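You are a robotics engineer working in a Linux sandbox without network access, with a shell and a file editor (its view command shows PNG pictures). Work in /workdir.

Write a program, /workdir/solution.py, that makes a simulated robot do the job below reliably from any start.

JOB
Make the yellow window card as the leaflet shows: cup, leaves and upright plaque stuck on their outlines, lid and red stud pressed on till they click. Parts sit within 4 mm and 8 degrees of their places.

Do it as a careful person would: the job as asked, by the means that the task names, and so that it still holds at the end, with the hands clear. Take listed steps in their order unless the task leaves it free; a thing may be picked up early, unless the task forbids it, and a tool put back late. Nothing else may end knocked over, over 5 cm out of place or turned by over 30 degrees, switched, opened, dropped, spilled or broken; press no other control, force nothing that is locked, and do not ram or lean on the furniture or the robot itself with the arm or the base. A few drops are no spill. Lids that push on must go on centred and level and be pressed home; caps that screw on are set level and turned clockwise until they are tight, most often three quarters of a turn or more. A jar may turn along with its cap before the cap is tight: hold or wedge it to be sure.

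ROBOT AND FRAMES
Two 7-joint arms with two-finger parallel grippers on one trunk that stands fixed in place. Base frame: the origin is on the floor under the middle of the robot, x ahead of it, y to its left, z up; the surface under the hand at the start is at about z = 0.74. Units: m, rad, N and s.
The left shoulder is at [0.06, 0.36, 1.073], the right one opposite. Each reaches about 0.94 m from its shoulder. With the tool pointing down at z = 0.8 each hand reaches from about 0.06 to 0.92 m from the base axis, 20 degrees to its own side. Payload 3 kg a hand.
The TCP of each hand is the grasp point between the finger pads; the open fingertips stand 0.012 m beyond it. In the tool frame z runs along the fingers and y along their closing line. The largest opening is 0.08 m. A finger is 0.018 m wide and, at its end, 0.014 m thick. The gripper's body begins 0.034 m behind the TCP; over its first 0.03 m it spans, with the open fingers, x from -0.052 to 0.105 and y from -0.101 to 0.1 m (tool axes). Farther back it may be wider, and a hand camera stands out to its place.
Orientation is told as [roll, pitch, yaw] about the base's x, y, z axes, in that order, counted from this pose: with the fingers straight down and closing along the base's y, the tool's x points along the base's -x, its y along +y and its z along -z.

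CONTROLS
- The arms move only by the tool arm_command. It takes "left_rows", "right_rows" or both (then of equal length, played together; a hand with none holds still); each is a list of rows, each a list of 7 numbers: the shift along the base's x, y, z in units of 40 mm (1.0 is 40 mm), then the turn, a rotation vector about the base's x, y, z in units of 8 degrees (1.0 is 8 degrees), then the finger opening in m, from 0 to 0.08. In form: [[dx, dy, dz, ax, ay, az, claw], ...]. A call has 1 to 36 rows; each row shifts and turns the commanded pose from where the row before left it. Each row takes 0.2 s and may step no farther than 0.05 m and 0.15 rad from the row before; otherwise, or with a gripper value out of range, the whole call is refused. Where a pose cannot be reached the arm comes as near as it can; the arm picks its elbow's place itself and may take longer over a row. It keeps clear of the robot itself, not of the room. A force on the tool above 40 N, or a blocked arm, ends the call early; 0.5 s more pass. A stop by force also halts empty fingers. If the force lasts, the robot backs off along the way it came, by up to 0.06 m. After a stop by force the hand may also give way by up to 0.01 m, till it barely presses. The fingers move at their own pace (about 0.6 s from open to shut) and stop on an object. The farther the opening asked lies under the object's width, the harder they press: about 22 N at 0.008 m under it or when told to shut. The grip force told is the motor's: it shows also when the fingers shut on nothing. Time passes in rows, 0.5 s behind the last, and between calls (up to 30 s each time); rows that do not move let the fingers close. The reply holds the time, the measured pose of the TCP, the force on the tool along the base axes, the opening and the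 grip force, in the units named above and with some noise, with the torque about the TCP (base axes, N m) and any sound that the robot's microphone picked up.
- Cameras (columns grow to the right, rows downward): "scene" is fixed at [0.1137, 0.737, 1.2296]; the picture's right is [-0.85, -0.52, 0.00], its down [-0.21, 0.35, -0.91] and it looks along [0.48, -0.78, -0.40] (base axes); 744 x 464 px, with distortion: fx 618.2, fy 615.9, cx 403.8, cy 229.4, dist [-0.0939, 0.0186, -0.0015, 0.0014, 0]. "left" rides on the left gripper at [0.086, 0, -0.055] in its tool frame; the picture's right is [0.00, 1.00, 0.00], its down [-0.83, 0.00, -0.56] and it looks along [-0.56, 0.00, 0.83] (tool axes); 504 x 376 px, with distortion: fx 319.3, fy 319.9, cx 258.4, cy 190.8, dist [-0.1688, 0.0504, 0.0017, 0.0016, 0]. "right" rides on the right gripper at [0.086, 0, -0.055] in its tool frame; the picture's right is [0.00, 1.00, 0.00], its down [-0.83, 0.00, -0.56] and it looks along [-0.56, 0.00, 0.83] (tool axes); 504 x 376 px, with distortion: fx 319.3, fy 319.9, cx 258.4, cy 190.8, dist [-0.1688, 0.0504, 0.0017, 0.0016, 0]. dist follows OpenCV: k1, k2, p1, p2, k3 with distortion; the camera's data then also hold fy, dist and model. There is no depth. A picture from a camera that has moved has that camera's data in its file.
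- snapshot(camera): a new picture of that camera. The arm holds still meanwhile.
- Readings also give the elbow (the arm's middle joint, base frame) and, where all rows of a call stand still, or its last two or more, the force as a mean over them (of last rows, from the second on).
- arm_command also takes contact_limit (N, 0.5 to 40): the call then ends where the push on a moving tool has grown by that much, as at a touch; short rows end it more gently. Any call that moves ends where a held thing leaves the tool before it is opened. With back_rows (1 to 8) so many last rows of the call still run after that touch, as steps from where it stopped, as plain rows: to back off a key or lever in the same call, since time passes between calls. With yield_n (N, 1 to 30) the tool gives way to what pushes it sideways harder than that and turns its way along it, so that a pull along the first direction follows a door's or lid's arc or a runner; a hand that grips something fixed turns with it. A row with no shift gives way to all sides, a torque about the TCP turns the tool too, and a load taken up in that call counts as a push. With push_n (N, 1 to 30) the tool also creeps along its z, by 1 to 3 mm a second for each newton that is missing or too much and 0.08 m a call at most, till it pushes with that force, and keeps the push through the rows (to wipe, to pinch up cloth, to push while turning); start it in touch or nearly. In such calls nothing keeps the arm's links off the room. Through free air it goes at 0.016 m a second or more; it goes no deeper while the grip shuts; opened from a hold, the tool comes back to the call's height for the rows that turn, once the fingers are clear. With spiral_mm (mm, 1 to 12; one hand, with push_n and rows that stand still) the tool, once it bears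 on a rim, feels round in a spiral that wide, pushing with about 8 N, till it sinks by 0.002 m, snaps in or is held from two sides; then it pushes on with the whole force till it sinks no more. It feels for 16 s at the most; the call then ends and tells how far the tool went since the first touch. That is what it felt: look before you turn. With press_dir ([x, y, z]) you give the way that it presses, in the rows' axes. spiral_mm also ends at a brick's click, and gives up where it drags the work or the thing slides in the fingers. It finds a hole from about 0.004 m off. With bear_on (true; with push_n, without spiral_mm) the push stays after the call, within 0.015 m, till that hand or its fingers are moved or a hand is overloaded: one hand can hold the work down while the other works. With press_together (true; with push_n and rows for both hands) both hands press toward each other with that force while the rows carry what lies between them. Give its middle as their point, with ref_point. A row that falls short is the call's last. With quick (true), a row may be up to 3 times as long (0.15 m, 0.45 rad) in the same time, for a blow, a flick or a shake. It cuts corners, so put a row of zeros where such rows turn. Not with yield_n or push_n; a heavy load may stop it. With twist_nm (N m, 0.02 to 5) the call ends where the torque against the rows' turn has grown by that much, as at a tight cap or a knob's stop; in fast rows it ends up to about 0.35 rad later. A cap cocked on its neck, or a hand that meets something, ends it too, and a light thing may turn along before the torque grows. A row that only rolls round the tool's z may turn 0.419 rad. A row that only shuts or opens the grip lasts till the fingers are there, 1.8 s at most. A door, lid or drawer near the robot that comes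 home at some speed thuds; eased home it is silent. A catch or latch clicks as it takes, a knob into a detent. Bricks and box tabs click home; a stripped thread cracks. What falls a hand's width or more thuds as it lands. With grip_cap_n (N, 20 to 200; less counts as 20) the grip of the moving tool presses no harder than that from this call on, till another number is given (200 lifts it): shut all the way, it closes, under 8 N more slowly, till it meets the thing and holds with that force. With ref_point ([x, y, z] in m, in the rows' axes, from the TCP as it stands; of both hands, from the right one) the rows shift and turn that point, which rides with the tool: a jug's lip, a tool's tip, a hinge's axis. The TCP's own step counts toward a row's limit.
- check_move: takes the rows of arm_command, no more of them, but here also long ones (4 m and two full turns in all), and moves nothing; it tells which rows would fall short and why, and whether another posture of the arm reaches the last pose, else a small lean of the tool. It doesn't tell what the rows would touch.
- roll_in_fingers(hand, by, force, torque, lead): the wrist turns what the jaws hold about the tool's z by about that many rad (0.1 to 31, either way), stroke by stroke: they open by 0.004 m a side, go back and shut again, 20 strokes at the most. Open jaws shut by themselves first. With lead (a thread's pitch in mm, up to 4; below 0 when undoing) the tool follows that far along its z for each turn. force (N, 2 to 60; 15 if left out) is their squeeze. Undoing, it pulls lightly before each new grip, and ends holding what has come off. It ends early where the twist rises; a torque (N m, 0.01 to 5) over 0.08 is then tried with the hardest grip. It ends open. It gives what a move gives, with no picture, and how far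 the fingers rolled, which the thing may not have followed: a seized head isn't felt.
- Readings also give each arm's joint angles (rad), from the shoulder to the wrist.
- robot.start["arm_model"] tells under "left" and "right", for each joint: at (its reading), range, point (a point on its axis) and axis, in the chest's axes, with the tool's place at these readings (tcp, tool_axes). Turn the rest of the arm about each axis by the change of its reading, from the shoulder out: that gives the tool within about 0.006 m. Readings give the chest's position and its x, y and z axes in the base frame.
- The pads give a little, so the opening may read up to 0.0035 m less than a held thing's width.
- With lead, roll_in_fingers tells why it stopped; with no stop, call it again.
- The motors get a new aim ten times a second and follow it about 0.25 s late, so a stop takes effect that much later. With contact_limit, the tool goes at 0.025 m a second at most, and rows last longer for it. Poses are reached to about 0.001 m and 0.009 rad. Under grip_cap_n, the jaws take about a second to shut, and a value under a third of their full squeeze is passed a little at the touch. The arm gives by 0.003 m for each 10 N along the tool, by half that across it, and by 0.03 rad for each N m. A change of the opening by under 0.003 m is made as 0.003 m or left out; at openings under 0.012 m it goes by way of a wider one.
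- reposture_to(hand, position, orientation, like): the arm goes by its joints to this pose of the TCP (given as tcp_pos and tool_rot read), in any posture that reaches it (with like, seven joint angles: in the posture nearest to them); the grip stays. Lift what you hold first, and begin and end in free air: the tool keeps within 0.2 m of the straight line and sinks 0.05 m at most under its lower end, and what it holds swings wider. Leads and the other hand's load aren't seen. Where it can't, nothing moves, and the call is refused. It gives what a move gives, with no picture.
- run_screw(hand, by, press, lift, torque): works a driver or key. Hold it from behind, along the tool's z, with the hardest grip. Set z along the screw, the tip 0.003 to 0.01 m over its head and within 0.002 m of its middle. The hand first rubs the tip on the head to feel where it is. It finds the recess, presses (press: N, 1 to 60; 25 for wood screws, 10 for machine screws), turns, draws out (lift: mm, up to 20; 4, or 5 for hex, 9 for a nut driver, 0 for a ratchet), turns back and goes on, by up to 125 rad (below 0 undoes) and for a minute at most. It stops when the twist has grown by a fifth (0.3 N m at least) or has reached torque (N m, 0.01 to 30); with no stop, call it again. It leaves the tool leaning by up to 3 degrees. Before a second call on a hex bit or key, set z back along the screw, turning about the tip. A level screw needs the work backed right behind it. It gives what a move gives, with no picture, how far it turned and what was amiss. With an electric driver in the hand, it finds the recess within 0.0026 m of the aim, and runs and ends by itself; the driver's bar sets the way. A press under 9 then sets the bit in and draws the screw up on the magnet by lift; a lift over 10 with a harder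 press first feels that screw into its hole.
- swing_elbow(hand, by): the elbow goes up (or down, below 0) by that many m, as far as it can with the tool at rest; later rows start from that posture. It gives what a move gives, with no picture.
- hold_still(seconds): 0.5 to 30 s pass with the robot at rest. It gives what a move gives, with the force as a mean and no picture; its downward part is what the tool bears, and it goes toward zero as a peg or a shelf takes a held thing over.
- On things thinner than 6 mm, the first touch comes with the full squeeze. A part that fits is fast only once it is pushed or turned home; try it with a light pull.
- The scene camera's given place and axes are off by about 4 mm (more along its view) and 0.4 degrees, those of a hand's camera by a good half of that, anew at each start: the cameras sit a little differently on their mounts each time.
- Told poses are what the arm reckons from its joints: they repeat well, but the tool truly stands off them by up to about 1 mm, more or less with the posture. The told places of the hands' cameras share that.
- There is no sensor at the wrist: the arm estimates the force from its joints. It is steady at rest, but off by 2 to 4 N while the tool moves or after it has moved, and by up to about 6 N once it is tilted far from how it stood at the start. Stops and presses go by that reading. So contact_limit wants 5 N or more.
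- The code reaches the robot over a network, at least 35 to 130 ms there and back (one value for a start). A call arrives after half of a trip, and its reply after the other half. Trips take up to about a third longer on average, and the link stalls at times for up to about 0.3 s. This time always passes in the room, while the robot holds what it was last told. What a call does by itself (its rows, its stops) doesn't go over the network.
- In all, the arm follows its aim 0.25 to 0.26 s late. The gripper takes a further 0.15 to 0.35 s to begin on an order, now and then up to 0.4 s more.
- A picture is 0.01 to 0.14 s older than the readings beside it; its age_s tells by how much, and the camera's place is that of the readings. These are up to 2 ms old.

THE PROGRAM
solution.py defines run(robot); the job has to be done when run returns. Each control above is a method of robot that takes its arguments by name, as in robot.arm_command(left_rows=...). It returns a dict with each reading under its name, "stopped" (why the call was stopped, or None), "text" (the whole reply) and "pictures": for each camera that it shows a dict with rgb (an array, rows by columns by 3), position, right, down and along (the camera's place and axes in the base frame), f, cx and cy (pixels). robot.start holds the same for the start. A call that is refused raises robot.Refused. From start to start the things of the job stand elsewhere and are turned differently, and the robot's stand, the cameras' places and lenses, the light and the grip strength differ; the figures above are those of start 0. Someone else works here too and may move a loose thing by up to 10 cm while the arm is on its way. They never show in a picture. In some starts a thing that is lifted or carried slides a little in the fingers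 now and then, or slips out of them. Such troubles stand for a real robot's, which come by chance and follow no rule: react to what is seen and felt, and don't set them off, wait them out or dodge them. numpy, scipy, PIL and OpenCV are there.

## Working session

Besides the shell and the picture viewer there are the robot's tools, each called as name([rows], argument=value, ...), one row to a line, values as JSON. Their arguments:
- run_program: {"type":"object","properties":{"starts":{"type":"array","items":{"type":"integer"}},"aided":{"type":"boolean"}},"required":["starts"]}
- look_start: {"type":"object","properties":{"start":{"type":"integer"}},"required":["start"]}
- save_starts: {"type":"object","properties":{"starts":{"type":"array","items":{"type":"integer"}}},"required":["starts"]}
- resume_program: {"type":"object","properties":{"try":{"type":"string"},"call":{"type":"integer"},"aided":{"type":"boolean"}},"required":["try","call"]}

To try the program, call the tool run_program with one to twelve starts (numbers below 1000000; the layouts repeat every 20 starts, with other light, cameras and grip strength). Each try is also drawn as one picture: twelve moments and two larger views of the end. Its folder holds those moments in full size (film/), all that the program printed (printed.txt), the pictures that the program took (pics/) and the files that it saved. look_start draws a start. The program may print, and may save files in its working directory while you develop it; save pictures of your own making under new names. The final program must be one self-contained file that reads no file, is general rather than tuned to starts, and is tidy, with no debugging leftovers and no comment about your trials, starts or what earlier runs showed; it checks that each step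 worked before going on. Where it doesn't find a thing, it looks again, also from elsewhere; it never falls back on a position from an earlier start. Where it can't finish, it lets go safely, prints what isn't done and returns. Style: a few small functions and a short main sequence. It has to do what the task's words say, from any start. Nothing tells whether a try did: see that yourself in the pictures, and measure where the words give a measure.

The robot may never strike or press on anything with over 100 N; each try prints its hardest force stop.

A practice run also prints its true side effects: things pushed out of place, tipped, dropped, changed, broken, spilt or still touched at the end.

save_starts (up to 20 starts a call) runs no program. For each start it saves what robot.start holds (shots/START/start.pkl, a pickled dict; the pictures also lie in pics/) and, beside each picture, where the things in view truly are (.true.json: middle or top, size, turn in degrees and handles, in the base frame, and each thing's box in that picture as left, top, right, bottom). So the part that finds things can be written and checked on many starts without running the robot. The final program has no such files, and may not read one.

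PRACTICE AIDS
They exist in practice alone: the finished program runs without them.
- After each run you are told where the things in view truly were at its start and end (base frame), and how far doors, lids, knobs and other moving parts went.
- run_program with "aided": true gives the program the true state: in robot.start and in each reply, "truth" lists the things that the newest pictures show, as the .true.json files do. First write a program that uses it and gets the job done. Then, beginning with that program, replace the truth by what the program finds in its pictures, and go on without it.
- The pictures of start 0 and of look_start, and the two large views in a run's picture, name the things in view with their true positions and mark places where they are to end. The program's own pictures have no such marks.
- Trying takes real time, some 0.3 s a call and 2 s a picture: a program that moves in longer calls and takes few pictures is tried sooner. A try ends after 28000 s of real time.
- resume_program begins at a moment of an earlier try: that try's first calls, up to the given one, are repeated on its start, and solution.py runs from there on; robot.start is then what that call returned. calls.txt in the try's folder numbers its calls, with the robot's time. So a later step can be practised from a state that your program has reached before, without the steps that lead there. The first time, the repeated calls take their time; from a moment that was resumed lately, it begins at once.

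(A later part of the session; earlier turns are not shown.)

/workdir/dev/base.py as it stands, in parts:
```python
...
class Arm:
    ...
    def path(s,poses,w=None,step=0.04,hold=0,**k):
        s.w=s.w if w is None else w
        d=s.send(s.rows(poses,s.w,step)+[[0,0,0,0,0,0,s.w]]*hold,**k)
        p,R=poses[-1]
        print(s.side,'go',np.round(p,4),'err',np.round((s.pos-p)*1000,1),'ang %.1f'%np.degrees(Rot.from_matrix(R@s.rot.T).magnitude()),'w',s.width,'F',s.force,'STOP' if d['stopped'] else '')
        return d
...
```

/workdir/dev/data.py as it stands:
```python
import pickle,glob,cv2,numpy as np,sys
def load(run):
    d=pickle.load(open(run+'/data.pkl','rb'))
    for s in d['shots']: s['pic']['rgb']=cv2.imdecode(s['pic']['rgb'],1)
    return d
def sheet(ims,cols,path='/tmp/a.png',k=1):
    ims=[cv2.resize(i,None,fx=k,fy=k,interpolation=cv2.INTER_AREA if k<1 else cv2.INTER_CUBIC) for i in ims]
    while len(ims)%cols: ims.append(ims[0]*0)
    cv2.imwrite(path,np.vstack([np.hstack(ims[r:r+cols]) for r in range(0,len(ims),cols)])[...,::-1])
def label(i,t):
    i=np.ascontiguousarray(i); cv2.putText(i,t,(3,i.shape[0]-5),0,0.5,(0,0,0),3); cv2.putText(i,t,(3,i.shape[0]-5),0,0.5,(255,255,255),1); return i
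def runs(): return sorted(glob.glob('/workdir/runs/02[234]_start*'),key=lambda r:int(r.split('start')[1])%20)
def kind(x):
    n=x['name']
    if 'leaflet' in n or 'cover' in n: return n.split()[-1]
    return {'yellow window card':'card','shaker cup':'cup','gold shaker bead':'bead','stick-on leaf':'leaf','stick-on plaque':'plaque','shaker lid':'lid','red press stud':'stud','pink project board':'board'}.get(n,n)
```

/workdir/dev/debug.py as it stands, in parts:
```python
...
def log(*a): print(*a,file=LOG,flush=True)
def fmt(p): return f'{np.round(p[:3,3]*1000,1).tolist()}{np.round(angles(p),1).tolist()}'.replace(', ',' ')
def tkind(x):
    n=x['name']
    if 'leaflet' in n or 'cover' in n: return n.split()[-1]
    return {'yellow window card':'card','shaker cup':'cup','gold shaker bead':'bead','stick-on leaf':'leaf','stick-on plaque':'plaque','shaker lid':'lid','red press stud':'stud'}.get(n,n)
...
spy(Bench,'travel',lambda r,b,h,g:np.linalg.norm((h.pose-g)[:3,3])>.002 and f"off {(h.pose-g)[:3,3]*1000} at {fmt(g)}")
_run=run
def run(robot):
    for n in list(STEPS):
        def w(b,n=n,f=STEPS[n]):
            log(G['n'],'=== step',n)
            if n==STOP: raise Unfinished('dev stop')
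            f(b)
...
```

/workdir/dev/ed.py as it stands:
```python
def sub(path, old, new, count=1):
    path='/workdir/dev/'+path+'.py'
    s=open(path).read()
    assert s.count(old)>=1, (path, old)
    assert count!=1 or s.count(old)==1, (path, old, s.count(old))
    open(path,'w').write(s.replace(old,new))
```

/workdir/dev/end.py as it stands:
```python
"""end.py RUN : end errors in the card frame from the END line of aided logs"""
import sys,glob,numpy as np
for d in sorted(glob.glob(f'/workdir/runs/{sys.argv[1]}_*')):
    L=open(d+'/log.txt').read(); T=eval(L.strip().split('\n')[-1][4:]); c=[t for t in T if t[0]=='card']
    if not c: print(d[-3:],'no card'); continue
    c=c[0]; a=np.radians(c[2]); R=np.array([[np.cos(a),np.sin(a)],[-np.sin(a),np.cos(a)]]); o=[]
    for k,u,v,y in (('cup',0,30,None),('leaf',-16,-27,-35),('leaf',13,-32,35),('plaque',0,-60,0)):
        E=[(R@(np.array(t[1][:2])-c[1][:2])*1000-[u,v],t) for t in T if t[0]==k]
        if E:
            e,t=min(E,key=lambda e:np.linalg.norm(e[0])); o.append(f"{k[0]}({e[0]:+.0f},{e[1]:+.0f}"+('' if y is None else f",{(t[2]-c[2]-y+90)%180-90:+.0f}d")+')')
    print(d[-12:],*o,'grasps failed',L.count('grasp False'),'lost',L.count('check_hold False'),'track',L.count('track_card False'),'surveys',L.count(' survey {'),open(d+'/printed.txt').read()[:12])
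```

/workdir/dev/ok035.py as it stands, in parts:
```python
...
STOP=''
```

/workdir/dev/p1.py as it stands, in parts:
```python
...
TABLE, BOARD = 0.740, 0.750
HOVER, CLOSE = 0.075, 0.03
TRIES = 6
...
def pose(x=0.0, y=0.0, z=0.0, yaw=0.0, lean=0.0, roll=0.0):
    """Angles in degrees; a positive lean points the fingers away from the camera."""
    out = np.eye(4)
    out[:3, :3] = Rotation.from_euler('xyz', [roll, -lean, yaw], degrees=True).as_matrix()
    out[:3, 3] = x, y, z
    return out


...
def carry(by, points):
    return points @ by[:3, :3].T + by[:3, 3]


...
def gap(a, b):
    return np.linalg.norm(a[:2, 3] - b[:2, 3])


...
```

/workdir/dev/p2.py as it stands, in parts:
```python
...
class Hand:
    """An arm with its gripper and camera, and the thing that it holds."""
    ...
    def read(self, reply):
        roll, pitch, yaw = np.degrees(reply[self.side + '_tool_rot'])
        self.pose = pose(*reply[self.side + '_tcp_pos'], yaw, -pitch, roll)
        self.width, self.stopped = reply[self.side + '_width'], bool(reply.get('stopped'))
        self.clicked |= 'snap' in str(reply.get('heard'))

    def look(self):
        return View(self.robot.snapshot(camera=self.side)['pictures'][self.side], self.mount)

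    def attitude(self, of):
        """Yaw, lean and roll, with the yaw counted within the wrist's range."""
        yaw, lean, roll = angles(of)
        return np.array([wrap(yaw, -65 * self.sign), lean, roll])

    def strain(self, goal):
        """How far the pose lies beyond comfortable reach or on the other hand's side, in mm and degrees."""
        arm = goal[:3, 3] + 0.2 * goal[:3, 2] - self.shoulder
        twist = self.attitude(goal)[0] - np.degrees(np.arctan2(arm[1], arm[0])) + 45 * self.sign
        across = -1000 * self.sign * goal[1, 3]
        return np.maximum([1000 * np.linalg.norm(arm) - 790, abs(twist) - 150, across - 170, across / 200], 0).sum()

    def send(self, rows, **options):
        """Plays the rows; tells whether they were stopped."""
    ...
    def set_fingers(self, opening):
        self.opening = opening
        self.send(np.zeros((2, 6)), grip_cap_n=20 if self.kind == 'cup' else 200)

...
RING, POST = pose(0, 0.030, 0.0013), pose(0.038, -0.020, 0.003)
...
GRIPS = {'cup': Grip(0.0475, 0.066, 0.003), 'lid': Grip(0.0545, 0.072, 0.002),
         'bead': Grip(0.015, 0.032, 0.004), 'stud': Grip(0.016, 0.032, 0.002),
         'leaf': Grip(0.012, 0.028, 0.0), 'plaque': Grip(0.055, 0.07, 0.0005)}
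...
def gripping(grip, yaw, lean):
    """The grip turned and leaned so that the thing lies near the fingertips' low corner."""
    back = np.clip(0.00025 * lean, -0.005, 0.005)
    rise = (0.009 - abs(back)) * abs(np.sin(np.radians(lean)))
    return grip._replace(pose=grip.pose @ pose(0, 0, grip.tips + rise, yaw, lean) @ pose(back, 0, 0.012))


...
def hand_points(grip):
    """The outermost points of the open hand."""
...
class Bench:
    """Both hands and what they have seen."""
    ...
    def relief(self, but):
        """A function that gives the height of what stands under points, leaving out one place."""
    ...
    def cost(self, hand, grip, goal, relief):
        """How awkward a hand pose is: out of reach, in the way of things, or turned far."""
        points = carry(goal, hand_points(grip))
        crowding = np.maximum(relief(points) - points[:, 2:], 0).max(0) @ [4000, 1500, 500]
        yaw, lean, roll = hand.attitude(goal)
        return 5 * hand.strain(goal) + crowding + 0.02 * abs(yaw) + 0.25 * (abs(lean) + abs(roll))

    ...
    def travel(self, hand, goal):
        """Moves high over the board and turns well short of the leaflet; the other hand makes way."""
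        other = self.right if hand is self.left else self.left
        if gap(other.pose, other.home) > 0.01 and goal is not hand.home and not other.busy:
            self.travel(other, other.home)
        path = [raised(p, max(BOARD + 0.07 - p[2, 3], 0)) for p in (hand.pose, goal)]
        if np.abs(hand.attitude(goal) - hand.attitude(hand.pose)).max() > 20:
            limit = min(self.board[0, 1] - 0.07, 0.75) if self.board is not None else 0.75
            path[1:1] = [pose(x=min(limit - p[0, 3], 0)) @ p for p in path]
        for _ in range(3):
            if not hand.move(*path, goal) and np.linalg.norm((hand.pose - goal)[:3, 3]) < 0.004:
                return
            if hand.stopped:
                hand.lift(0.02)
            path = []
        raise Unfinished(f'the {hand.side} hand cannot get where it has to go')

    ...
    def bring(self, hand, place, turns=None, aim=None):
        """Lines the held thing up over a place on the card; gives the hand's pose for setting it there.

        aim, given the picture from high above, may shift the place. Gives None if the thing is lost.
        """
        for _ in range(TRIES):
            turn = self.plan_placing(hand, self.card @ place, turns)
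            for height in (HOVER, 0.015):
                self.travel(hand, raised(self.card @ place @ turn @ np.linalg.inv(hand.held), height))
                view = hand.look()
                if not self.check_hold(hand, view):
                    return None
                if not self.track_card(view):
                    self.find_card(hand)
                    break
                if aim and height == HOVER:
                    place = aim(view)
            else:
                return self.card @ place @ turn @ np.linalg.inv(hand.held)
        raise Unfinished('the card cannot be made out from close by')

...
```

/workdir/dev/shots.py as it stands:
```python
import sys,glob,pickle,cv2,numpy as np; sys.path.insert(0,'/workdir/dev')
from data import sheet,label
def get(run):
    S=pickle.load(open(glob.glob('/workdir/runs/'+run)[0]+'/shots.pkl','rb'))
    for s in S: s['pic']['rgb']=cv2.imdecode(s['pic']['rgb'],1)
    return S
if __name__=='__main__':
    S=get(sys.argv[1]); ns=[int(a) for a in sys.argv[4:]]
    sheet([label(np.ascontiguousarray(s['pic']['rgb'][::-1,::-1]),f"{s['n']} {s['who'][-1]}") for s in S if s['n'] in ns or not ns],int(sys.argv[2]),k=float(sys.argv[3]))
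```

View /tmp/a.png

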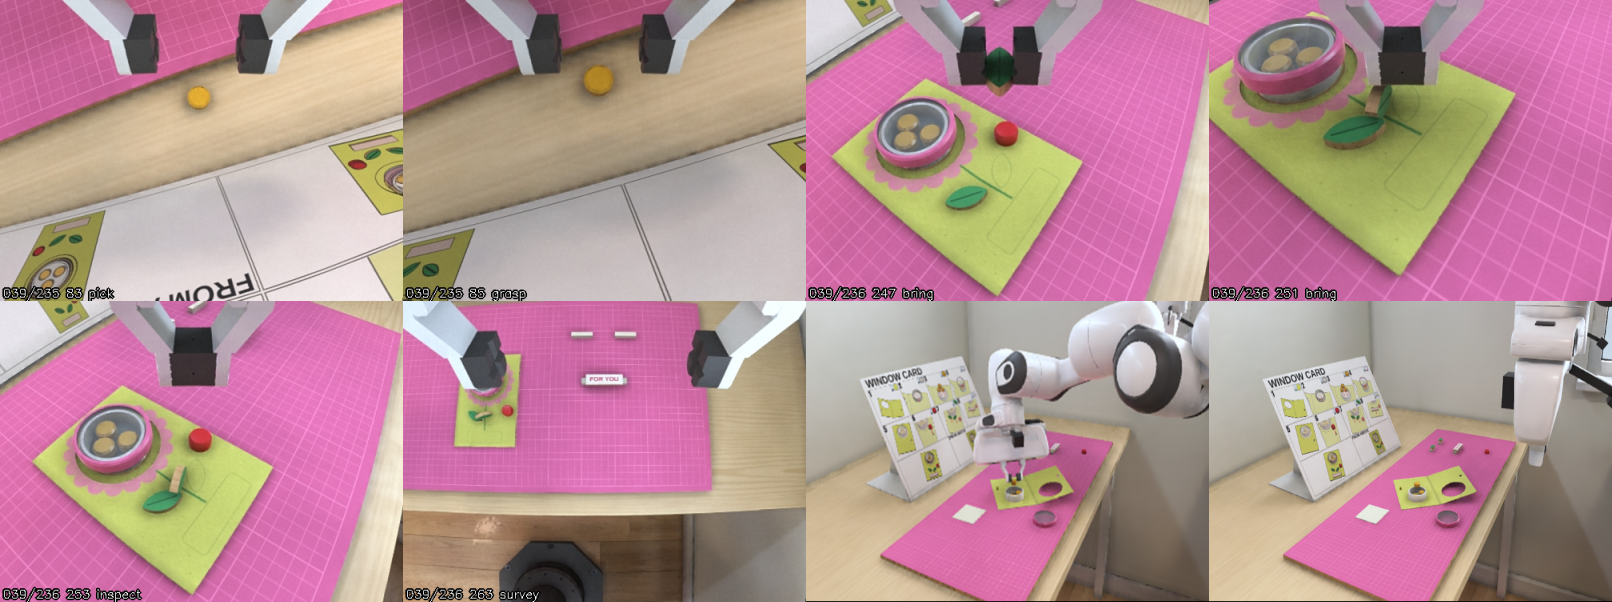

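```bash
cd /workdir; python - <<'EOF'
import pickle,glob,numpy as np
np.set_printoptions(precision=3,suppress=True,linewidth=150)
s=pickle.load(open(sorted(glob.glob('shots/*/start.pkl'))[0],'rb'))
m=s['arm_model']; print(m.keys(), type(m['left']))
print(m['left'])
EOF
sed -n 89,94p runs/039_start235/calls.txt
```

```text
dict_keys(['left', 'right']) <class 'dict'>
{'at': [0.19478, 0.08308, 0.09023, 2.01411, -0.00681, 1.04283, 0.29007], 'range': [[-2.86234, 2.86234], [-1.72788, 1.72788], [-2.86234, 2.86234], [0.10472, 3.03687], [-2.86234, 2.86234], [-0.57596, 3.12414], [-3.64774, 2.07694]], 'point': [[0.06, 0.36, 0.0], [0.06, 0.36, 0.0], [0.0857, 0.3549, 0.3149], [0.1646, 0.3318, 0.3081], [0.5228, 0.2261, 0.1866], [0.5228, 0.2261, 0.1866], [0.6074, 0.2008, 0.0798]], 'axis': [[0.0, 0.0, -1.0], [0.1935, 0.9811, 0.0], [-0.0814, 0.0161, -0.9966], [0.2808, 0.9598, -0.0075], [-0.8289, 0.2464, 0.5021], [0.2841, 0.9588, -0.0015], [-0.0013, 0.002, 1.0]], 'slides': [False, False, False, False, False, False, False], 'tcp': [0.6075, 0.2006, -0.0202], 'tool_axes': [[-1.0, -0.002, -0.0013], [-0.002, 1.0, -0.002], [0.0013, -0.002, -1.0]]}
89 131.2 s arm_command
90 136.9 s arm_command
91 137.7 s arm_command
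92 138.5 s arm_command
93 139.9 s arm_command
94 143.8 s arm_command
```

```bash
cd /workdir; cat > solution.py <<'EOF'
import numpy as np
def show(d): print(d['left_tcp_pos'],d['left_tool_rot'],d['left_joint angles'],d['left_elbow'],d.get('stopped'))
def run(robot):
    print(robot.start['text'][:500]); show(robot.start)
    r=robot.swing_elbow(hand='left',by=0.2); print(r['text'][:200]); show(r)
    r=robot.arm_command(left_rows=[[0.3,0,0,0,0,0,0],[0,0,0,0,0,0,0]]); print(r['text'][:200]); show(r)
EOF
```

```text
(no output)
```

resume_program(try="039_start235", call=92)

```text
start 235: the program ran to its end; ended at 140 s after 2 calls; force stops 0; side effects: wcard bead2 is still touched; picture: runs/040_start235/film.png
truly, at the start (base frame, m): yellow window card middle [0.713, 0.079, 0.754], turned 38.0 degrees; shaker cup middle [0.756, 0.252, 0.76], turned -105.0 degrees; gold shaker bead middle [0.845, 0.223, 0.754], turned 159.0 degrees; gold shaker bead middle [0.726, 0.371, 0.754], turned 9.0 degrees; gold shaker bead middle [0.871, 0.025, 0.744], turned -65.0 degrees; stick-on leaf middle [0.78, -0.185, 0.761], turned -90.0 degrees; stick-on leaf middle [0.78, -0.255, 0.761], turned -90.0 degrees; stick-on plaque middle [0.7, -0.22, 0.761], turned -90.0 degrees; shaker lid middle [0.585, 0.16, 0.755], turned 180.0 degrees; red press stud middle [0.603, -0.243, 0.755], turned -40.0 degrees; yellow window card cover middle [0.641, 0.011, 0.76], turned to 11.0 degrees (shut 180.0, open 0.0); pink project board middle [0.69, 0.015, 0.749], turned -90.0 degrees
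truly, at the end (base frame, m): yellow window card middle [0.712, 0.079, 0.754], turned 38.0 degrees; shaker cup middle [0.694, 0.102, 0.76], turned -107.0 degrees; gold shaker bead middle [0.685, 0.094, 0.759], turned 157.0 degrees; gold shaker bead middle [0.693, 0.114, 0.759], turned 17.0 degrees; gold shaker bead middle [0.707, 0.083, 0.834], turned 82.0 degrees; stick-on leaf middle [0.78, -0.185, 0.761], turned -90.0 degrees; stick-on leaf middle [0.78, -0.255, 0.761], turned -90.0 degrees; stick-on plaque middle [0.7, -0.22, 0.761], turned -90.0 degrees; shaker lid middle [0.585, 0.16, 0.755], turned 180.0 degrees; red press stud middle [0.603, -0.243, 0.755], turned -40.0 degrees; pink project board middle [0.69, 0.015, 0.749], turned -90.0 degrees; yellow window card cover middle [0.64, 0.011, 0.76], turned to 11.0 degrees (shut 180.0, open 0.0); window card leaflet middle [1.019, 0.011, 0.873], turned -94.0 degrees
truly, parts that move: yellow window card cover turns from 180 (shut) to 0 (open) degrees: 11 at the start, 11 to 11 on the way, 11 at the end
t: 138.5
left_tcp_pos: [0.7091, 0.0814, 0.8483]
left_tool_rot: [-0.007, 0.508, -0.88]
left_wrist_force: [3.4, -1.2, 0.0]
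left_wrist_torque: [0.1, 0.24, -0.02]
left_width: 0.0144
left_gripper_force: 20.8
left_joint angles: [0.506, 1.312, -0.138, 0.489, -0.07, 1.808, -0.438]
left_elbow: [0.3509, 0.212, 1.075]
left hand out of reach, approached as far as the arm can: row 1 (row 1: the arm is stretched; short by 0.002 m and 0.052 rad)
right_tcp_pos: [0.3798, -0.3499, 0.9995]
right_tool_rot: [-0.002,
[0.7091, 0.0814, 0.8483] [-0.007, 0.508, -0.88] [0.506, 1.312, -0.138, 0.489, -0.07, 1.808, -0.438] [0.3509, 0.212, 1.075] None
t: 139.4
left_tcp_pos: [0.7091, 0.0814, 0.848]
left_tool_rot: [-0.007, 0.508, -0.88]
left_wrist_force: [3.4, -1.3, 0.1]
left_wrist_torque: [0.11, 0.24, -0.01]
left_width: 0.0144
left_gripper_force: 20
[0.7091, 0.0814, 0.848] [-0.007, 0.508, -0.88] [0.506, 1.314, -0.138, 0.489, -0.07, 1.808, -0.44] [0.351, 0.212, 1.074] None
t: 140.2
left_tcp_pos: [0.7097, 0.0829, 0.8479]
left_tool_rot: [-0.009, 0.508, -0.88]
left_wrist_force: [1.3, -1.7, -0.9]
left_wrist_torque: [0.11, 0.03, -0.07]
left_width: 0.0144
left_gripper_force: 
[0.7097, 0.0829, 0.8479] [-0.009, 0.508, -0.88] [0.504, 1.314, -0.138, 0.487, -0.07, 1.81, -0.442] [0.351, 0.212, 1.074] None
```

```bash
cd /workdir; cat > dev/fake.py <<'EOF'
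"""fake bench from a stored shot"""
import sys; sys.path.insert(0,'/workdir/dev')
from shots import get
for f in ('p1','p2','p3'): exec(open(f'/workdir/dev/{f}.py').read())
np.set_printoptions(precision=1,suppress=True,linewidth=200)
NAMES={'cup':'shaker cup','bead':'gold shaker bead','leaf':'stick-on leaf','plaque':'stick-on plaque','lid':'shaker lid','stud':'red press stud'}
def fake(s):
    b=Bench.__new__(Bench); hs=[]
    for side in ('left','right'):
        h=Hand.__new__(Hand); h.side=side; h.sign=1 if side=='left' else -1; h.shoulder=np.array([0.06,0.36*h.sign,1.073]); h.home=h.pose=pose(.38,.35*h.sign,1); h.bumps=[]; h.kind=None; hs.append(h)
    b.left,b.right=b.hands=hs; b.board,b.card,b.card_kind,b.rails=s['board'],s['card'],s['card_kind'],[]
    b.things={k:[pose(*x['centre'][:2],x['centre'][2]-x['size'][2]/2,x['yaw']+90*(k=='plaque')) for x in s['truth'] if x['name']==n] for k,n in NAMES.items()}
    return b
EOF
cat > /tmp/f1.py <<'EOF'
exec(open('/workdir/dev/fake.py').read())
S=get('039_start235'); s=[s for s in S if s['n']==80][0]; b=fake(s); h=b.left
h.kind='bead'; h.grip=gripping(GRIPS['bead'],160,-30); h.held=np.linalg.inv(h.grip.pose)@pose(yaw=160)
place=b.card@RING@pose(0,0,.003)@pose(yaw=-70)@pose(.008,0,.0095); rel=b.relief(place)
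for yaw in range(-180,180,30):
    g=place@pose(yaw=yaw)@np.linalg.inv(h.held); p=carry(g,hand_points(h.grip))
    print(yaw,h.attitude(g),round(b.cost(h,h.grip,g,rel),1),round(h.strain(g),1),(np.maximum(rel(p)-p[:,2:],0).max(0)*1000))
EOF
python /tmp/f1.py
```

```text
-180 [-212.   -30.6   -0.6] 14.0 0.0 [0.3 0.3 0.3]
-150 [-181.8  -30.8   -0.1] 12.2 0.0 [0.1 0.1 0.2]
-120 [-151.6  -30.8    0.3] 12.3 0.0 [0.2 0.2 0.2]
-90 [-121.4  -30.5    0.7] 12.7 0.0 [0.4 0.4 0.4]
-60 [-91.3 -30.1   0.9] 12.4 0.0 [0.5 0.5 0.5]
-30 [-61.3 -29.7   0.9] 11.2 0.0 [0.4 0.4 0.4]
0 [-31.4 -29.4   0.6] 50.1 8.1 [0.2 0.2 0.3]
30 [ -1.7 -29.2   0.1] 25.9 3.7 [0.  0.  0.1]
60 [ 28.1 -29.2  -0.3] 8.9 0.0 [0.2 0.2 0.2]
90 [ 57.9 -29.5  -0.7] 10.8 0.0 [0.3 0.3 0.3]
120 [ 87.8 -29.9  -0.9] 12.2 0.0 [0.5 0.5 0.5]
150 [-242.2  -30.3   -0.9] 169.6 30.9 [0.4 0.5 0.5]
```

```bash
cd /workdir; python - <<'EOF'
import glob,re,numpy as np
nom={'cup':-15,'lid':-14,'bead':-16,'stud':-15,'leaf':-12,'plaque':-12.5}; Z={}
for d in sorted(glob.glob('runs/03[5-9]*')):
    L=open(d+'/log.txt').read().split('\n'); last=''
    for l in L:
        m=re.match(r'(\d+) check_hold True (\w+) \[.*?\] \[(\S+) (\S+) (\S+)\]\[(\S+) (\S+) (\S+)\] Terr\[(\S+) (\S+) (\S+)\]',l)
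        if 'grasp True' in l or '=== step' in l: last=l[:30]
        if m:
            k=m[2]; dz=float(m[5])-nom[k]-float(m[11]); Z.setdefault(k,[]).append(dz)
            if dz<-2.2: print(d[-12:],m[1],k,'slid',round(dz,1),'seen',round(float(m[5])-nom[k],1),'lean',m[7])
        if 'left the tool' in l: print(d[-12:],l.split()[0],'LEFT',re.search(r'z \S+',l)[0],l[-6:],'|',last)
for k,z in Z.items(): print(k,len(z),np.round(np.percentile(z,[5,50,95]),1))
EOF
```

```text
036_start202 228 LEFT z 0.8222 tool;  | 227 grasp True right leaf [830
037_start206 255 LEFT z 0.8389 tool;  | 254 grasp True right plaque [6
038_start209 256 LEFT z 0.8065 tool;  | 255 grasp True right leaf [618
038_start209 276 leaf slid -2.5 seen -0.6 lean 1.1
038_start209 303 leaf slid -2.3 seen -0.1 lean 1.4
038_start209 305 leaf slid -2.6 seen -0.1 lean 1.4
038_start210 21 cup slid -2.9 seen -1.6 lean -7.6
038_start210 23 cup slid -2.5 seen -1.8 lean -8.0
038_start210 95 LEFT z 0.8412 ool;   | 94 grasp True left bead [682.6
038_start210 141 lid slid -2.4 seen -1.2 lean -7.9
038_start210 250 LEFT z 0.826 tool;  | 249 grasp True right stud [620
038_start210 291 LEFT z 0.8204 tool;  | 290 grasp True right leaf [779
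038_start212 159 LEFT z 0.8114 tool;  | 144 grasp True right stud [568
039_start230 21 cup slid -3.0 seen -2.0 lean -8.0
039_start230 23 cup slid -2.5 seen -1.9 lean -8.2
039_start230 92 bead slid -3.3 seen -1.9 lean -5.3
039_start230 94 bead slid -2.8 seen -1.8 lean -5.6
039_start230 115 lid slid -3.4 seen -1.7 lean -7.6
039_start231 146 LEFT z 0.7985 tool;  | 137 === step fold
039_start231 237 leaf slid -2.7 seen -0.7 lean -0.7
039_start231 239 leaf slid -2.6 seen -0.9 lean -0.5
039_start231 291 plaque slid -2.2 seen -1.3 lean 0.7
039_start232 225 leaf slid -2.3 seen -0.4 lean -0.3
039_start232 276 LEFT z 0.826 tool;  | 275 grasp True right plaque [6
039_start234 245 leaf slid -2.4 seen -0.3 lean -1.4
039_start234 247 leaf slid -2.3 seen -0.1 lean -1.3
039_start236 89 LEFT z 0.8296 ool;   | 88 grasp True left bead [763.4
039_start236 248 LEFT z 0.7825 ; thud | 245 grasp True right leaf [731
cup 60 [-2.5 -0.3  0.5]
bead 178 [-1.3 -0.1  0.8]
lid 56 [-2.1 -1.   0.3]
stud 50 [-1.4 -0.5  0.2]
leaf 63 [-2.5 -1.4 -0.5]
plaque 36 [-1.9 -1.  -0.2]
```

```bash
cd /workdir; cat > /tmp/dr.py <<'EOF'
exec(open('/workdir/dev/fake.py').read())
for r,n,k in (('036_start202',228,'leaf'),('037_start206',255,'plaque'),('038_start209',256,'leaf'),('038_start210',95,'bead'),('038_start210',250,'stud'),('038_start210',291,'leaf'),('038_start212',159,'stud'),('039_start232',276,'plaque'),('039_start236',89,'bead'),('039_start236',248,'leaf')):
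    S=get(r); f=lambda s:{(tuple(x['centre'][:2]),x['centre'][2],x['yaw'],x['tilt']) for x in s['truth'] if x['name']==NAMES[k]}
    a=[s for s in S if s['n']<n and f(s)][-1]; b=[s for s in S if s['n']>n][:6]
    after=set().union(*map(f,b[:1])) or set().union(*map(f,b))
    print(r[-8:],k,'before',[x for x in f(a) if x not in after],'after',[x for x in set().union(*map(f,b)) if x not in f(a)][:3])
EOF
python /tmp/dr.py
```

```text
start202 leaf before [((0.648, -0.012), 0.756, -124.0, 0), ((0.831, -0.134), 0.76, -88.0, 0)] after [((0.759, -0.128), 0.752, -52.0, 0), ((0.647, -0.012), 0.756, -124.0, 0)]
start206 plaque before [((0.7, -0.32), 0.761, -90.0, 0)] after [((0.609, -0.128), 0.752, -90.0, 0)]
start209 leaf before [((0.621, -0.3), 0.752, -90.0, 0)] after [((0.596, -0.021), 0.828, 55.0, 0), ((0.595, -0.018), 0.771, 56.0, 1), ((0.513, -0.297), 0.752, -66.0, 0)]
start210 bead before [((0.682, 0.265), 0.754, -131.0, 0)] after [((0.701, 0.118), 0.754, -127.0, 0)]
start210 stud before [((0.621, -0.19), 0.755, -77.0, 0)] after [((0.619, -0.18), 0.755, -65.0, 0)]
start210 leaf before [((0.78, -0.185), 0.761, -90.0, 0)] after [((0.752, -0.179), 0.752, -28.0, 0), ((0.7, -0.3), 0.752, -89.0, 0)]
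start212 stud before [] after []
start232 plaque before [((0.65, -0.32), 0.761, -90.0, 0)] after [((0.648, -0.309), 0.76, -89.0, 0)]
start236 bead before [((0.763, 0.241), 0.754, 94.0, 0)] after [((0.545, -0.015), 0.844, 101.0, 0), ((0.749, 0.225), 0.754, 101.0, 0), ((0.546, -0.015), 0.785, 101.0, 1)]
start236 leaf before [((0.593, -0.048), 0.832, 124.0, 1)] after [((0.597, -0.035), 0.761, 113.0, 90)]
```

```bash
cd /workdir; python - <<'EOF'
import sys; sys.path.insert(0,'dev')
from ed import sub
sub('p2','''        arm = goal[:3, 3] + 0.2 * goal[:3, 2] - self.shoulder
''','''        arm = goal[:3, 3] + 0.207 * goal[:3, 2] - self.shoulder
        wrist = 1000 * np.hypot(arm @ goal[:3, 2], np.linalg.norm(arm @ goal[:3, :2]) - 0.088)
''')
sub('p2','''        return np.maximum([1000 * np.linalg.norm(arm) - 790, abs(twist) - 150, across - 170, across / 200], 0).sum()
''','''        return np.maximum([wrist - 708, (wrist - 690) / 10, abs(twist) - 150, across - 170, across / 200], 0).sum()
''')
sub('p1',"HOVER, CLOSE = 0.075, 0.03","HOVER, CARRY, CLOSE = 0.075, 0.04, 0.03")
sub('p2',"for height in (HOVER, 0.015):","for height in (HOVER if aim else CARRY, 0.015):")
sub('p2',"max(BOARD + 0.07 - p[2, 3], 0)","max(BOARD + CARRY + 0.015 - p[2, 3], 0)")
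sub('debug','_run=run\n','''_travel=Bench.travel; RNG=np.random.default_rng(); G['drops']={}
def travel(b,h,g):
    caller=[fr.name for fr in traceback.extract_stack()][-2]
    key=(G.get('step'),h.kind)
    if caller=='bring' and h.kind in DROP and G['drops'].get(key,0)<DROP[h.kind] and (gap(g,h.pose)>.02):
        G['drops'][key]=G['drops'].get(key,0)+1
        f=RNG.choice([0.02,RNG.uniform(),RNG.uniform(.7,1),RNG.uniform(.85,1),1]); k=h.kind
        at=pose(*(h.pose[:3,3]*(1-f)+g[:3,3]*f),*(h.attitude(h.pose)*(1-f)+h.attitude(g)*f)); at[2,3]=max(at[2,3],BOARD+CARRY+.015)
        _travel(b,h,at); p=h.pose@h.held; h.set_fingers(min(h.width+.008,.08)); h.set_fingers(0); h.send(np.zeros((3,6)))
        h.look(); c=[x for x in G['truth'] if tkind(x)==k]
        x=min(c,key=lambda x:np.linalg.norm(np.array(x['centre'][:2])-p[:2,3])) if c else None
        log(G['n'],'DROP',k,round(f,2),fmt(p),x and (x['centre'],x['yaw'],'tilt',x['tilt']))
    return _travel(b,h,g)
Bench.travel=travel
_run=run
''')
sub('debug',"log(G['n'],'=== step',n)","log(G['n'],'=== step',n); G['step']=n")
EOF
cat > dev/mk.sh <<'EOF'
#!/bin/bash
# mk.sh          -> final;  mk.sh dev [STOP step] [DROP dict] -> with logging
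cd /workdir; cat dev/p1.py dev/p2.py dev/p3.py > solution.py
if [ "$1" = dev ]; then cat dev/debug.py >> solution.py; echo "STOP='$2'; DROP=dict($3)" >> solution.py; fi
python -c "import ast;ast.parse(open('solution.py').read())" && wc -l solution.py
EOF
dev/mk.sh dev "" "leaf=2,plaque=2,stud=1,bead=1,cup=1,lid=1"
```

```text
1065 solution.py
```

run_program(starts=[240,241,242,243,245,246,247,255], aided=true)

```text
start 240: the program ran to its end; ended at 144 s after 105 calls; force stops 0; side effects: none; picture: runs/041_start240/film.png
truly, at the start (base frame, m): yellow window card middle [0.62, -0.085, 0.754], turned -90.0 degrees; shaker cup middle [0.584, 0.134, 0.758], turned -61.0 degrees; gold shaker bead middle [0.506, -0.082, 0.754], turned -30.0 degrees; gold shaker bead middle [0.529, 0.123, 0.754], turned -92.0 degrees; gold shaker bead middle [0.472, 0.286, 0.754], turned 14.0 degrees; stick-on leaf middle [0.68, -0.235, 0.761], turned -90.0 degrees; stick-on leaf middle [0.68, -0.305, 0.761], turned -90.0 degrees; stick-on plaque middle [0.6, -0.27, 0.761], turned -90.0 degrees; shaker lid middle [0.67, 0.319, 0.755], turned 59.0 degrees; red press stud middle [0.453, -0.159, 0.755], turned 50.0 degrees; yellow window card cover middle [0.611, 0.014, 0.76], turned to 11.0 degrees (shut 180.0, open 0.0); pink project board middle [0.59, -0.035, 0.749], turned -90.0 degrees
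truly, at the end (base frame, m): yellow window card middle [0.621, -0.085, 0.754], turned -90.0 degrees; shaker cup middle [0.65, -0.085, 0.759], turned -60.0 degrees; gold shaker bead middle [0.506, -0.082, 0.754], turned -30.0 degrees; gold shaker bead middle [0.588, 0.006, 0.764], turned -92.0 degrees; gold shaker bead middle [0.472, 0.286, 0.754], turned 14.0 degrees; stick-on leaf middle [0.68, -0.235, 0.761], turned -90.0 degrees; stick-on leaf middle [0.68, -0.305, 0.761], turned -90.0 degrees; stick-on plaque middle [0.6, -0.27, 0.761], turned -90.0 degrees; shaker lid middle [0.67, 0.319, 0.755], turned 59.0 degrees; red press stud middle [0.453, -0.159, 0.755], turned 50.0 degrees
truly, parts that move: yellow window card cover turns from 180 (shut) to 0 (open) degrees: 11 at the start, 10.5 to 11 on the way, 10.5 at the end
Not done: beads, lid, fold, stud, first leaf, second leaf, plaque (the bead cannot be picked up).

start 241: the program ran to its end; ended at 721 s after 500 calls; force stops 0; side effects: none; picture: runs/041_start241/film.png
truly, at the start (base frame, m): yellow window card middle [0.586, -0.028, 0.754], turned 21.0 degrees; shaker cup middle [0.475, 0.121, 0.758], turned 178.0 degrees; gold shaker bead middle [0.57, 0.112, 0.754], turned -95.0 degrees; gold shaker bead middle [0.747, -0.053, 0.754], turned 136.0 degrees; gold shaker bead middle [0.698, 0.089, 0.754], turned -53.0 degrees; stick-on leaf middle [0.68, -0.235, 0.761], turned -90.0 degrees; stick-on leaf middle [0.68, -0.305, 0.761], turned -90.0 degrees; stick-on plaque middle [0.6, -0.27, 0.761], turned -90.0 degrees; shaker lid middle [0.755, 0.253, 0.753], turned -171.0 degrees; red press stud middle [0.745, -0.275, 0.755], turned -51.0 degrees; pink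 project board middle [0.59, -0.035, 0.749], turned -90.0 degrees; window card leaflet middle [0.876, -0.094, 0.873], turned -91.0 degrees; yellow window card cover middle [0.496, -0.071, 0.76], turned to 11.0 degrees (shut 180.0, open 0.0)
truly, at the end (base frame, m): yellow window card middle [0.625, -0.034, 0.754], turned -90.0 degrees; shaker cup middle [0.654, -0.033, 0.759], turned 69.0 degrees; gold shaker bead middle [0.646, -0.043, 0.759], turned 150.0 degrees; gold shaker bead middle [0.646, -0.026, 0.759], turned 24.0 degrees; gold shaker bead middle [0.664, -0.032, 0.759], turned -149.0 degrees; stick-on leaf middle [0.595, -0.048, 0.756], turned 126.0 degrees; stick-on leaf middle [0.598, -0.017, 0.756], turned 55.0 degrees; stick-on plaque middle [0.563, -0.035, 0.756], turned -90.0 degrees; shaker lid middle [0.654, -0.034, 0.766], turned 81.0 degrees; red press stud middle [0.605, -0.071, 0.758], turned 15.0 degrees
truly, parts that move: yellow window card cover turns from 180 (shut) to 0 (open) degrees: 11 at the start, 11 to 180.1 on the way, 179.7 at the end
The card is made.

start 242: the program ran to its end; ended at 473 s after 306 calls; force stops 3, the hardest at 40 N; side effects: none; picture: runs/041_start242/film.png
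truly, at the start (base frame, m): yellow window card middle [0.683, 0.053, 0.754], turned 125.0 degrees; shaker cup middle [0.696, 0.394, 0.758], turned -10.0 degrees; gold shaker bead middle [0.862, 0.366, 0.754], turned 59.0 degrees; gold shaker bead middle [0.767, 0.312, 0.754], turned -109.0 degrees; gold shaker bead middle [0.755, 0.19, 0.754], turned -44.0 degrees; stick-on leaf middle [0.83, -0.135, 0.761], turned -90.0 degrees; stick-on leaf middle [0.83, -0.205, 0.761], turned -90.0 degrees; stick-on plaque middle [0.75, -0.17, 0.761], turned -90.0 degrees; shaker lid middle [0.593, 0.242, 0.755], turned -97.0 degrees; red press stud middle [0.675, -0.213, 0.755], turned -146.0 degrees; pink project board middle [0.74, 0.065, 0.749], turned -90.0 degrees; yellow window card cover middle [0.747, -0.023, 0.76], turned to 11.0 degrees (shut 180.0, open 0.0)
truly, at the end (base frame, m): yellow window card middle [0.678, -0.032, 0.754], turned -82.0 degrees; shaker cup middle [0.708, -0.028, 0.759], turned 131.0 degrees; gold shaker bead middle [0.717, -0.03, 0.759], turned 104.0 degrees; gold shaker bead middle [0.703, -0.039, 0.759], turned 48.0 degrees; gold shaker bead middle [0.705, -0.018, 0.759], turned -161.0 degrees; stick-on leaf middle [0.83, -0.135, 0.761], turned -90.0 degrees; stick-on leaf middle [0.83, -0.205, 0.761], turned -90.0 degrees; stick-on plaque middle [0.75, -0.17, 0.761], turned -90.0 degrees; shaker lid middle [0.708, -0.028, 0.766], turned 64.0 degrees; red press stud middle [0.65, 0.039, 0.755], turned -92.0 degrees
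truly, parts that move: yellow window card cover turns from 180 (shut) to 0 (open) degrees: 11 at the start, 11 to 180.1 on the way, 110.4 at the end
Not done: stud, first leaf, second leaf, plaque (the right hand cannot get where it has to go).

start 243: the program ran to its end; ended at 574 s after 373 calls; force stops 0; side effects: none; picture: runs/041_start243/film.png
truly, at the start (base frame, m): yellow window card middle [0.591, 0.058, 0.754], turned -8.0 degrees; shaker cup middle [0.537, 0.296, 0.758], turned -99.0 degrees; gold shaker bead middle [0.518, 0.381, 0.754], turned 140.0 degrees; gold shaker bead middle [0.561, 0.421, 0.754], turned -76.0 degrees; gold shaker bead middle [0.763, 0.331, 0.744], turned -125.0 degrees; stick-on leaf middle [0.68, -0.135, 0.761], turned -90.0 degrees; stick-on leaf middle [0.68, -0.205, 0.761], turned -90.0 degrees; stick-on plaque middle [0.6, -0.17, 0.761], turned -90.0 degrees; shaker lid middle [0.7, 0.364, 0.755], turned 28.0 degrees; red press stud middle [0.722, -0.001, 0.755], turned 100.0 degrees; pink project board middle [0.59, 0.065, 0.749], turned -90.0 degrees; yellow window card cover middle [0.491, 0.063, 0.76], turned to 11.0 degrees (shut 180.0, open 0.0); window card leaflet middle [0.928, -0.017, 0.873], turned -108.0 degrees
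truly, at the end (base frame, m): yellow window card middle [0.627, -0.03, 0.754], turned -90.0 degrees; shaker cup middle [0.658, -0.03, 0.759], turned -178.0 degrees; gold shaker bead middle [0.66, -0.021, 0.759], turned 54.0 degrees; gold shaker bead middle [0.665, -0.038, 0.759], turned 154.0 degrees; stick-on leaf middle [0.601, -0.014, 0.756], turned -125.0 degrees; stick-on leaf middle [0.61, -0.039, 0.756], turned 139.0 degrees; stick-on plaque middle [0.6, -0.17, 0.761], turned -90.0 degrees; shaker lid middle [0.658, -0.03, 0.766], turned -48.0 degrees; red press stud middle [0.607, -0.067, 0.758], turned -132.0 degrees; pink project board middle [0.59, 0.065, 0.749], turned -90.0 degrees
truly, parts that move: yellow window card cover turns from 180 (shut) to 0 (open) degrees: 11 at the start, 11 to 180.1 on the way, 179.7 at the end
Not done: second leaf, plaque (no leaf is in sight).

start 245: the program ran to its end; ended at 466 s after 313 calls; force stops 3, the hardest at 40 N; side effects: none; picture: runs/041_start245/film.png
truly, at the start (base frame, m): yellow window card middle [0.713, 0.065, 0.754], turned -107.0 degrees; shaker cup middle [0.559, 0.142, 0.758], turned 95.0 degrees; gold shaker bead middle [0.676, 0.322, 0.754], turned -46.0 degrees; gold shaker bead middle [0.604, 0.231, 0.754], turned -7.0 degrees; gold shaker bead middle [0.727, 0.431, 0.754], turned 29.0 degrees; stick-on leaf middle [0.78, -0.135, 0.761], turned -90.0 degrees; stick-on leaf middle [0.78, -0.205, 0.761], turned -90.0 degrees; stick-on plaque middle [0.7, -0.17, 0.761], turned -90.0 degrees; shaker lid middle [0.755, 0.281, 0.757], turned -90.0 degrees; red press stud middle [0.785, -0.287, 0.755], turned 100.0 degrees; yellow window card cover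 middle [0.734, 0.163, 0.76], turned to 11.0 degrees (shut 180.0, open 0.0); pink project board middle [0.69, 0.065, 0.749], turned -90.0 degrees
truly, at the end (base frame, m): yellow window card middle [0.624, -0.035, 0.754], turned -81.0 degrees; shaker cup middle [0.653, -0.031, 0.759], turned 126.0 degrees; gold shaker bead middle [0.663, -0.035, 0.759], turned -16.0 degrees; gold shaker bead middle [0.648, -0.02, 0.759], turned -40.0 degrees; gold shaker bead middle [0.645, -0.04, 0.759], turned 58.0 degrees; stick-on leaf middle [0.78, -0.135, 0.761], turned -90.0 degrees; stick-on leaf middle [0.78, -0.205, 0.761], turned -90.0 degrees; stick-on plaque middle [0.7, -0.17, 0.761], turned -90.0 degrees; shaker lid middle [0.654, -0.031, 0.766], turned -109.0 degrees; red press stud middle [0.595, 0.025, 0.755], turned -176.0 degrees; yellow window card cover middle [0.61, -0.004, 0.799], turned to 110.4 degrees (shut 180.0, open 0.0); pink project board middle [0.69, 0.065, 0.749], turned -90.0 degrees; window card leaflet middle [0.998, 0.019, 0.873], turned -91.0 degrees
truly, parts that move: yellow window card cover turns from 180 (shut) to 0 (open) degrees: 11 at the start, 9 to 180.1 on the way, 110.4 at the end
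Not done: stud, first leaf, second leaf, plaque (the right hand cannot get where it has to go).

start 246: the program ran to its end; ended at 395 s after 262 calls; force stops 3, the hardest at 40 N; side effects: none; picture: runs/041_start246/film.png
truly, at the start (base frame, m): yellow window card middle [0.72, -0.135, 0.754], turned -90.0 degrees; shaker cup middle [0.57, 0.109, 0.758], turned 20.0 degrees; gold shaker bead middle [0.636, 0.131, 0.754], turned -84.0 degrees; gold shaker bead middle [0.588, -0.069, 0.754], turned -112.0 degrees; gold shaker bead middle [0.617, -0.102, 0.754], turned 75.0 degrees; stick-on leaf middle [0.78, -0.285, 0.761], turned -90.0 degrees; stick-on leaf middle [0.78, -0.355, 0.761], turned -90.0 degrees; stick-on plaque middle [0.7, -0.32, 0.761], turned -90.0 degrees; shaker lid middle [0.798, 0.078, 0.756], turned 171.0 degrees; red press stud middle [0.749, -0.211, 0.755], turned -138.0 degrees; yellow window card cover middle [0.711, -0.036, 0.76], turned to 11.0 degrees (shut 180.0, open 0.0); pink project board middle [0.69, -0.085, 0.749], turned -90.0 degrees; window card leaflet middle [0.984, -0.108, 0.873], turned -87.0 degrees
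truly, at the end (base frame, m): yellow window card middle [0.628, -0.038, 0.754], turned -84.0 degrees; shaker cup middle [0.658, -0.035, 0.759], turned -35.0 degrees; gold shaker bead middle [0.65, -0.04, 0.759], turned -57.0 degrees; gold shaker bead middle [0.667, -0.04, 0.759], turned -106.0 degrees; gold shaker bead middle [0.655, -0.023, 0.759], turned 79.0 degrees; stick-on leaf middle [0.78, -0.285, 0.761], turned -90.0 degrees; stick-on leaf middle [0.78, -0.355, 0.761], turned -90.0 degrees; stick-on plaque middle [0.7, -0.32, 0.761], turned -90.0 degrees; shaker lid middle [0.658, -0.035, 0.766], turned 61.0 degrees; red press stud middle [0.616, 0.07, 0.755], turned -60.0 degrees; yellow window card cover middle [0.616, -0.005, 0.799], turned to 110.4 degrees (shut 180.0, open 0.0); pink project board middle [0.69, -0.085, 0.749], turned -90.0 degrees; window card leaflet middle [0.984, -0.108, 0.873], turned -87.0 degrees
truly, parts that move: yellow window card cover turns from 180 (shut) to 0 (open) degrees: 11 at the start, 9.2 to 180.1 on the way, 110.4 at the end
Not done: stud, first leaf, second leaf, plaque (the right hand cannot get where it has to go).

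start 247: the program ran to its end; ended at 409 s after 278 calls; force stops 2, the hardest at 44 N; side effects: none; picture: runs/041_start247/film.png
truly, at the start (base frame, m): yellow window card middle [0.546, 0.185, 0.755], turned -171.0 degrees; shaker cup middle [0.495, 0.318, 0.758], turned 45.0 degrees; gold shaker bead middle [0.419, 0.092, 0.754], turned -84.0 degrees; gold shaker bead middle [0.539, 0.442, 0.754], turned 131.0 degrees; gold shaker bead middle [0.671, 0.315, 0.754], turned 45.0 degrees; stick-on leaf middle [0.63, -0.135, 0.761], turned -90.0 degrees; stick-on leaf middle [0.63, -0.205, 0.761], turned -90.0 degrees; stick-on plaque middle [0.55, -0.17, 0.761], turned -90.0 degrees; shaker lid middle [0.64, 0.411, 0.755], turned 122.0 degrees; red press stud middle [0.713, -0.256, 0.745], turned -75.0 degrees; yellow window card cover middle [0.642, 0.209, 0.762], turned to 11.0 degrees (shut 180.0, open 0.0); pink project board middle [0.54, 0.065, 0.749], turned -90.0 degrees; window card leaflet middle [0.875, -0.013, 0.873], turned -94.0 degrees
truly, at the end (base frame, m): yellow window card middle [0.587, -0.037, 0.754], turned -81.0 degrees; shaker cup middle [0.615, -0.033, 0.759], turned 133.0 degrees; gold shaker bead middle [0.627, -0.032, 0.759], turned 11.0 degrees; gold shaker bead middle [0.619, -0.045, 0.759], turned -142.0 degrees; gold shaker bead middle [0.612, -0.025, 0.759], turned 89.0 degrees; stick-on leaf middle [0.63, -0.135, 0.761], turned -90.0 degrees; stick-on leaf middle [0.63, -0.205, 0.761], turned -90.0 degrees; stick-on plaque middle [0.55, -0.17, 0.761], turned -90.0 degrees; shaker lid middle [0.615, -0.033, 0.766], turned -147.0 degrees; red press stud middle [0.595, 0.079, 0.758],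 turned 69.0 degrees; pink project board middle [0.54, 0.065, 0.749], turned -90.0 degrees; yellow window card cover middle [0.573, -0.006, 0.799], turned to 110.4 degrees (shut 180.0, open 0.0)
truly, parts that move: yellow window card cover turns from 180 (shut) to 0 (open) degrees: 11 at the start, 8.5 to 180.1 on the way, 110.4 at the end
Not done: stud, first leaf, second leaf, plaque (the right hand cannot get where it has to go).

start 255: the program ran to its end; ended at 156 s after 110 calls; force stops 0; side effects: none; picture: runs/041_start255/film.png
truly, at the start (base frame, m): yellow window card middle [0.713, 0.079, 0.754], turned 38.0 degrees; shaker cup middle [0.756, 0.252, 0.76], turned -105.0 degrees; gold shaker bead middle [0.845, 0.223, 0.754], turned 159.0 degrees; gold shaker bead middle [0.726, 0.371, 0.754], turned 9.0 degrees; gold shaker bead middle [0.871, 0.025, 0.744], turned -65.0 degrees; stick-on leaf middle [0.78, -0.185, 0.761], turned -90.0 degrees; stick-on leaf middle [0.78, -0.255, 0.761], turned -90.0 degrees; stick-on plaque middle [0.7, -0.22, 0.761], turned -90.0 degrees; shaker lid middle [0.585, 0.16, 0.755], turned 180.0 degrees; red press stud middle [0.603, -0.243, 0.755], turned -40.0 degrees; yellow window card cover middle [0.641, 0.011, 0.76], turned to 11.0 degrees (shut 180.0, open 0.0); pink project board middle [0.69, 0.015, 0.749], turned -90.0 degrees
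truly, at the end (base frame, m): yellow window card middle [0.712, 0.076, 0.754], turned 38.0 degrees; shaker cup middle [0.693, 0.099, 0.76], turned -108.0 degrees; gold shaker bead middle [0.685, 0.094, 0.759], turned 155.0 degrees; gold shaker bead middle [0.726, 0.371, 0.754], turned 9.0 degrees; gold shaker bead middle [0.911, -0.001, 0.744], turned -80.0 degrees; stick-on leaf middle [0.78, -0.185, 0.761], turned -90.0 degrees; stick-on leaf middle [0.78, -0.255, 0.761], turned -90.0 degrees; stick-on plaque middle [0.7, -0.22, 0.761], turned -90.0 degrees; shaker lid middle [0.585, 0.16, 0.755], turned 180.0 degrees; red press stud middle [0.603, -0.243, 0.755], turned -40.0 degrees
truly, parts that move: yellow window card cover turns from 180 (shut) to 0 (open) degrees: 11 at the start, 10.9 to 11 on the way, 10.9 at the end
Not done: beads, lid, fold, stud, first leaf, second leaf, plaque (the left hand cannot get where it has to go).
```

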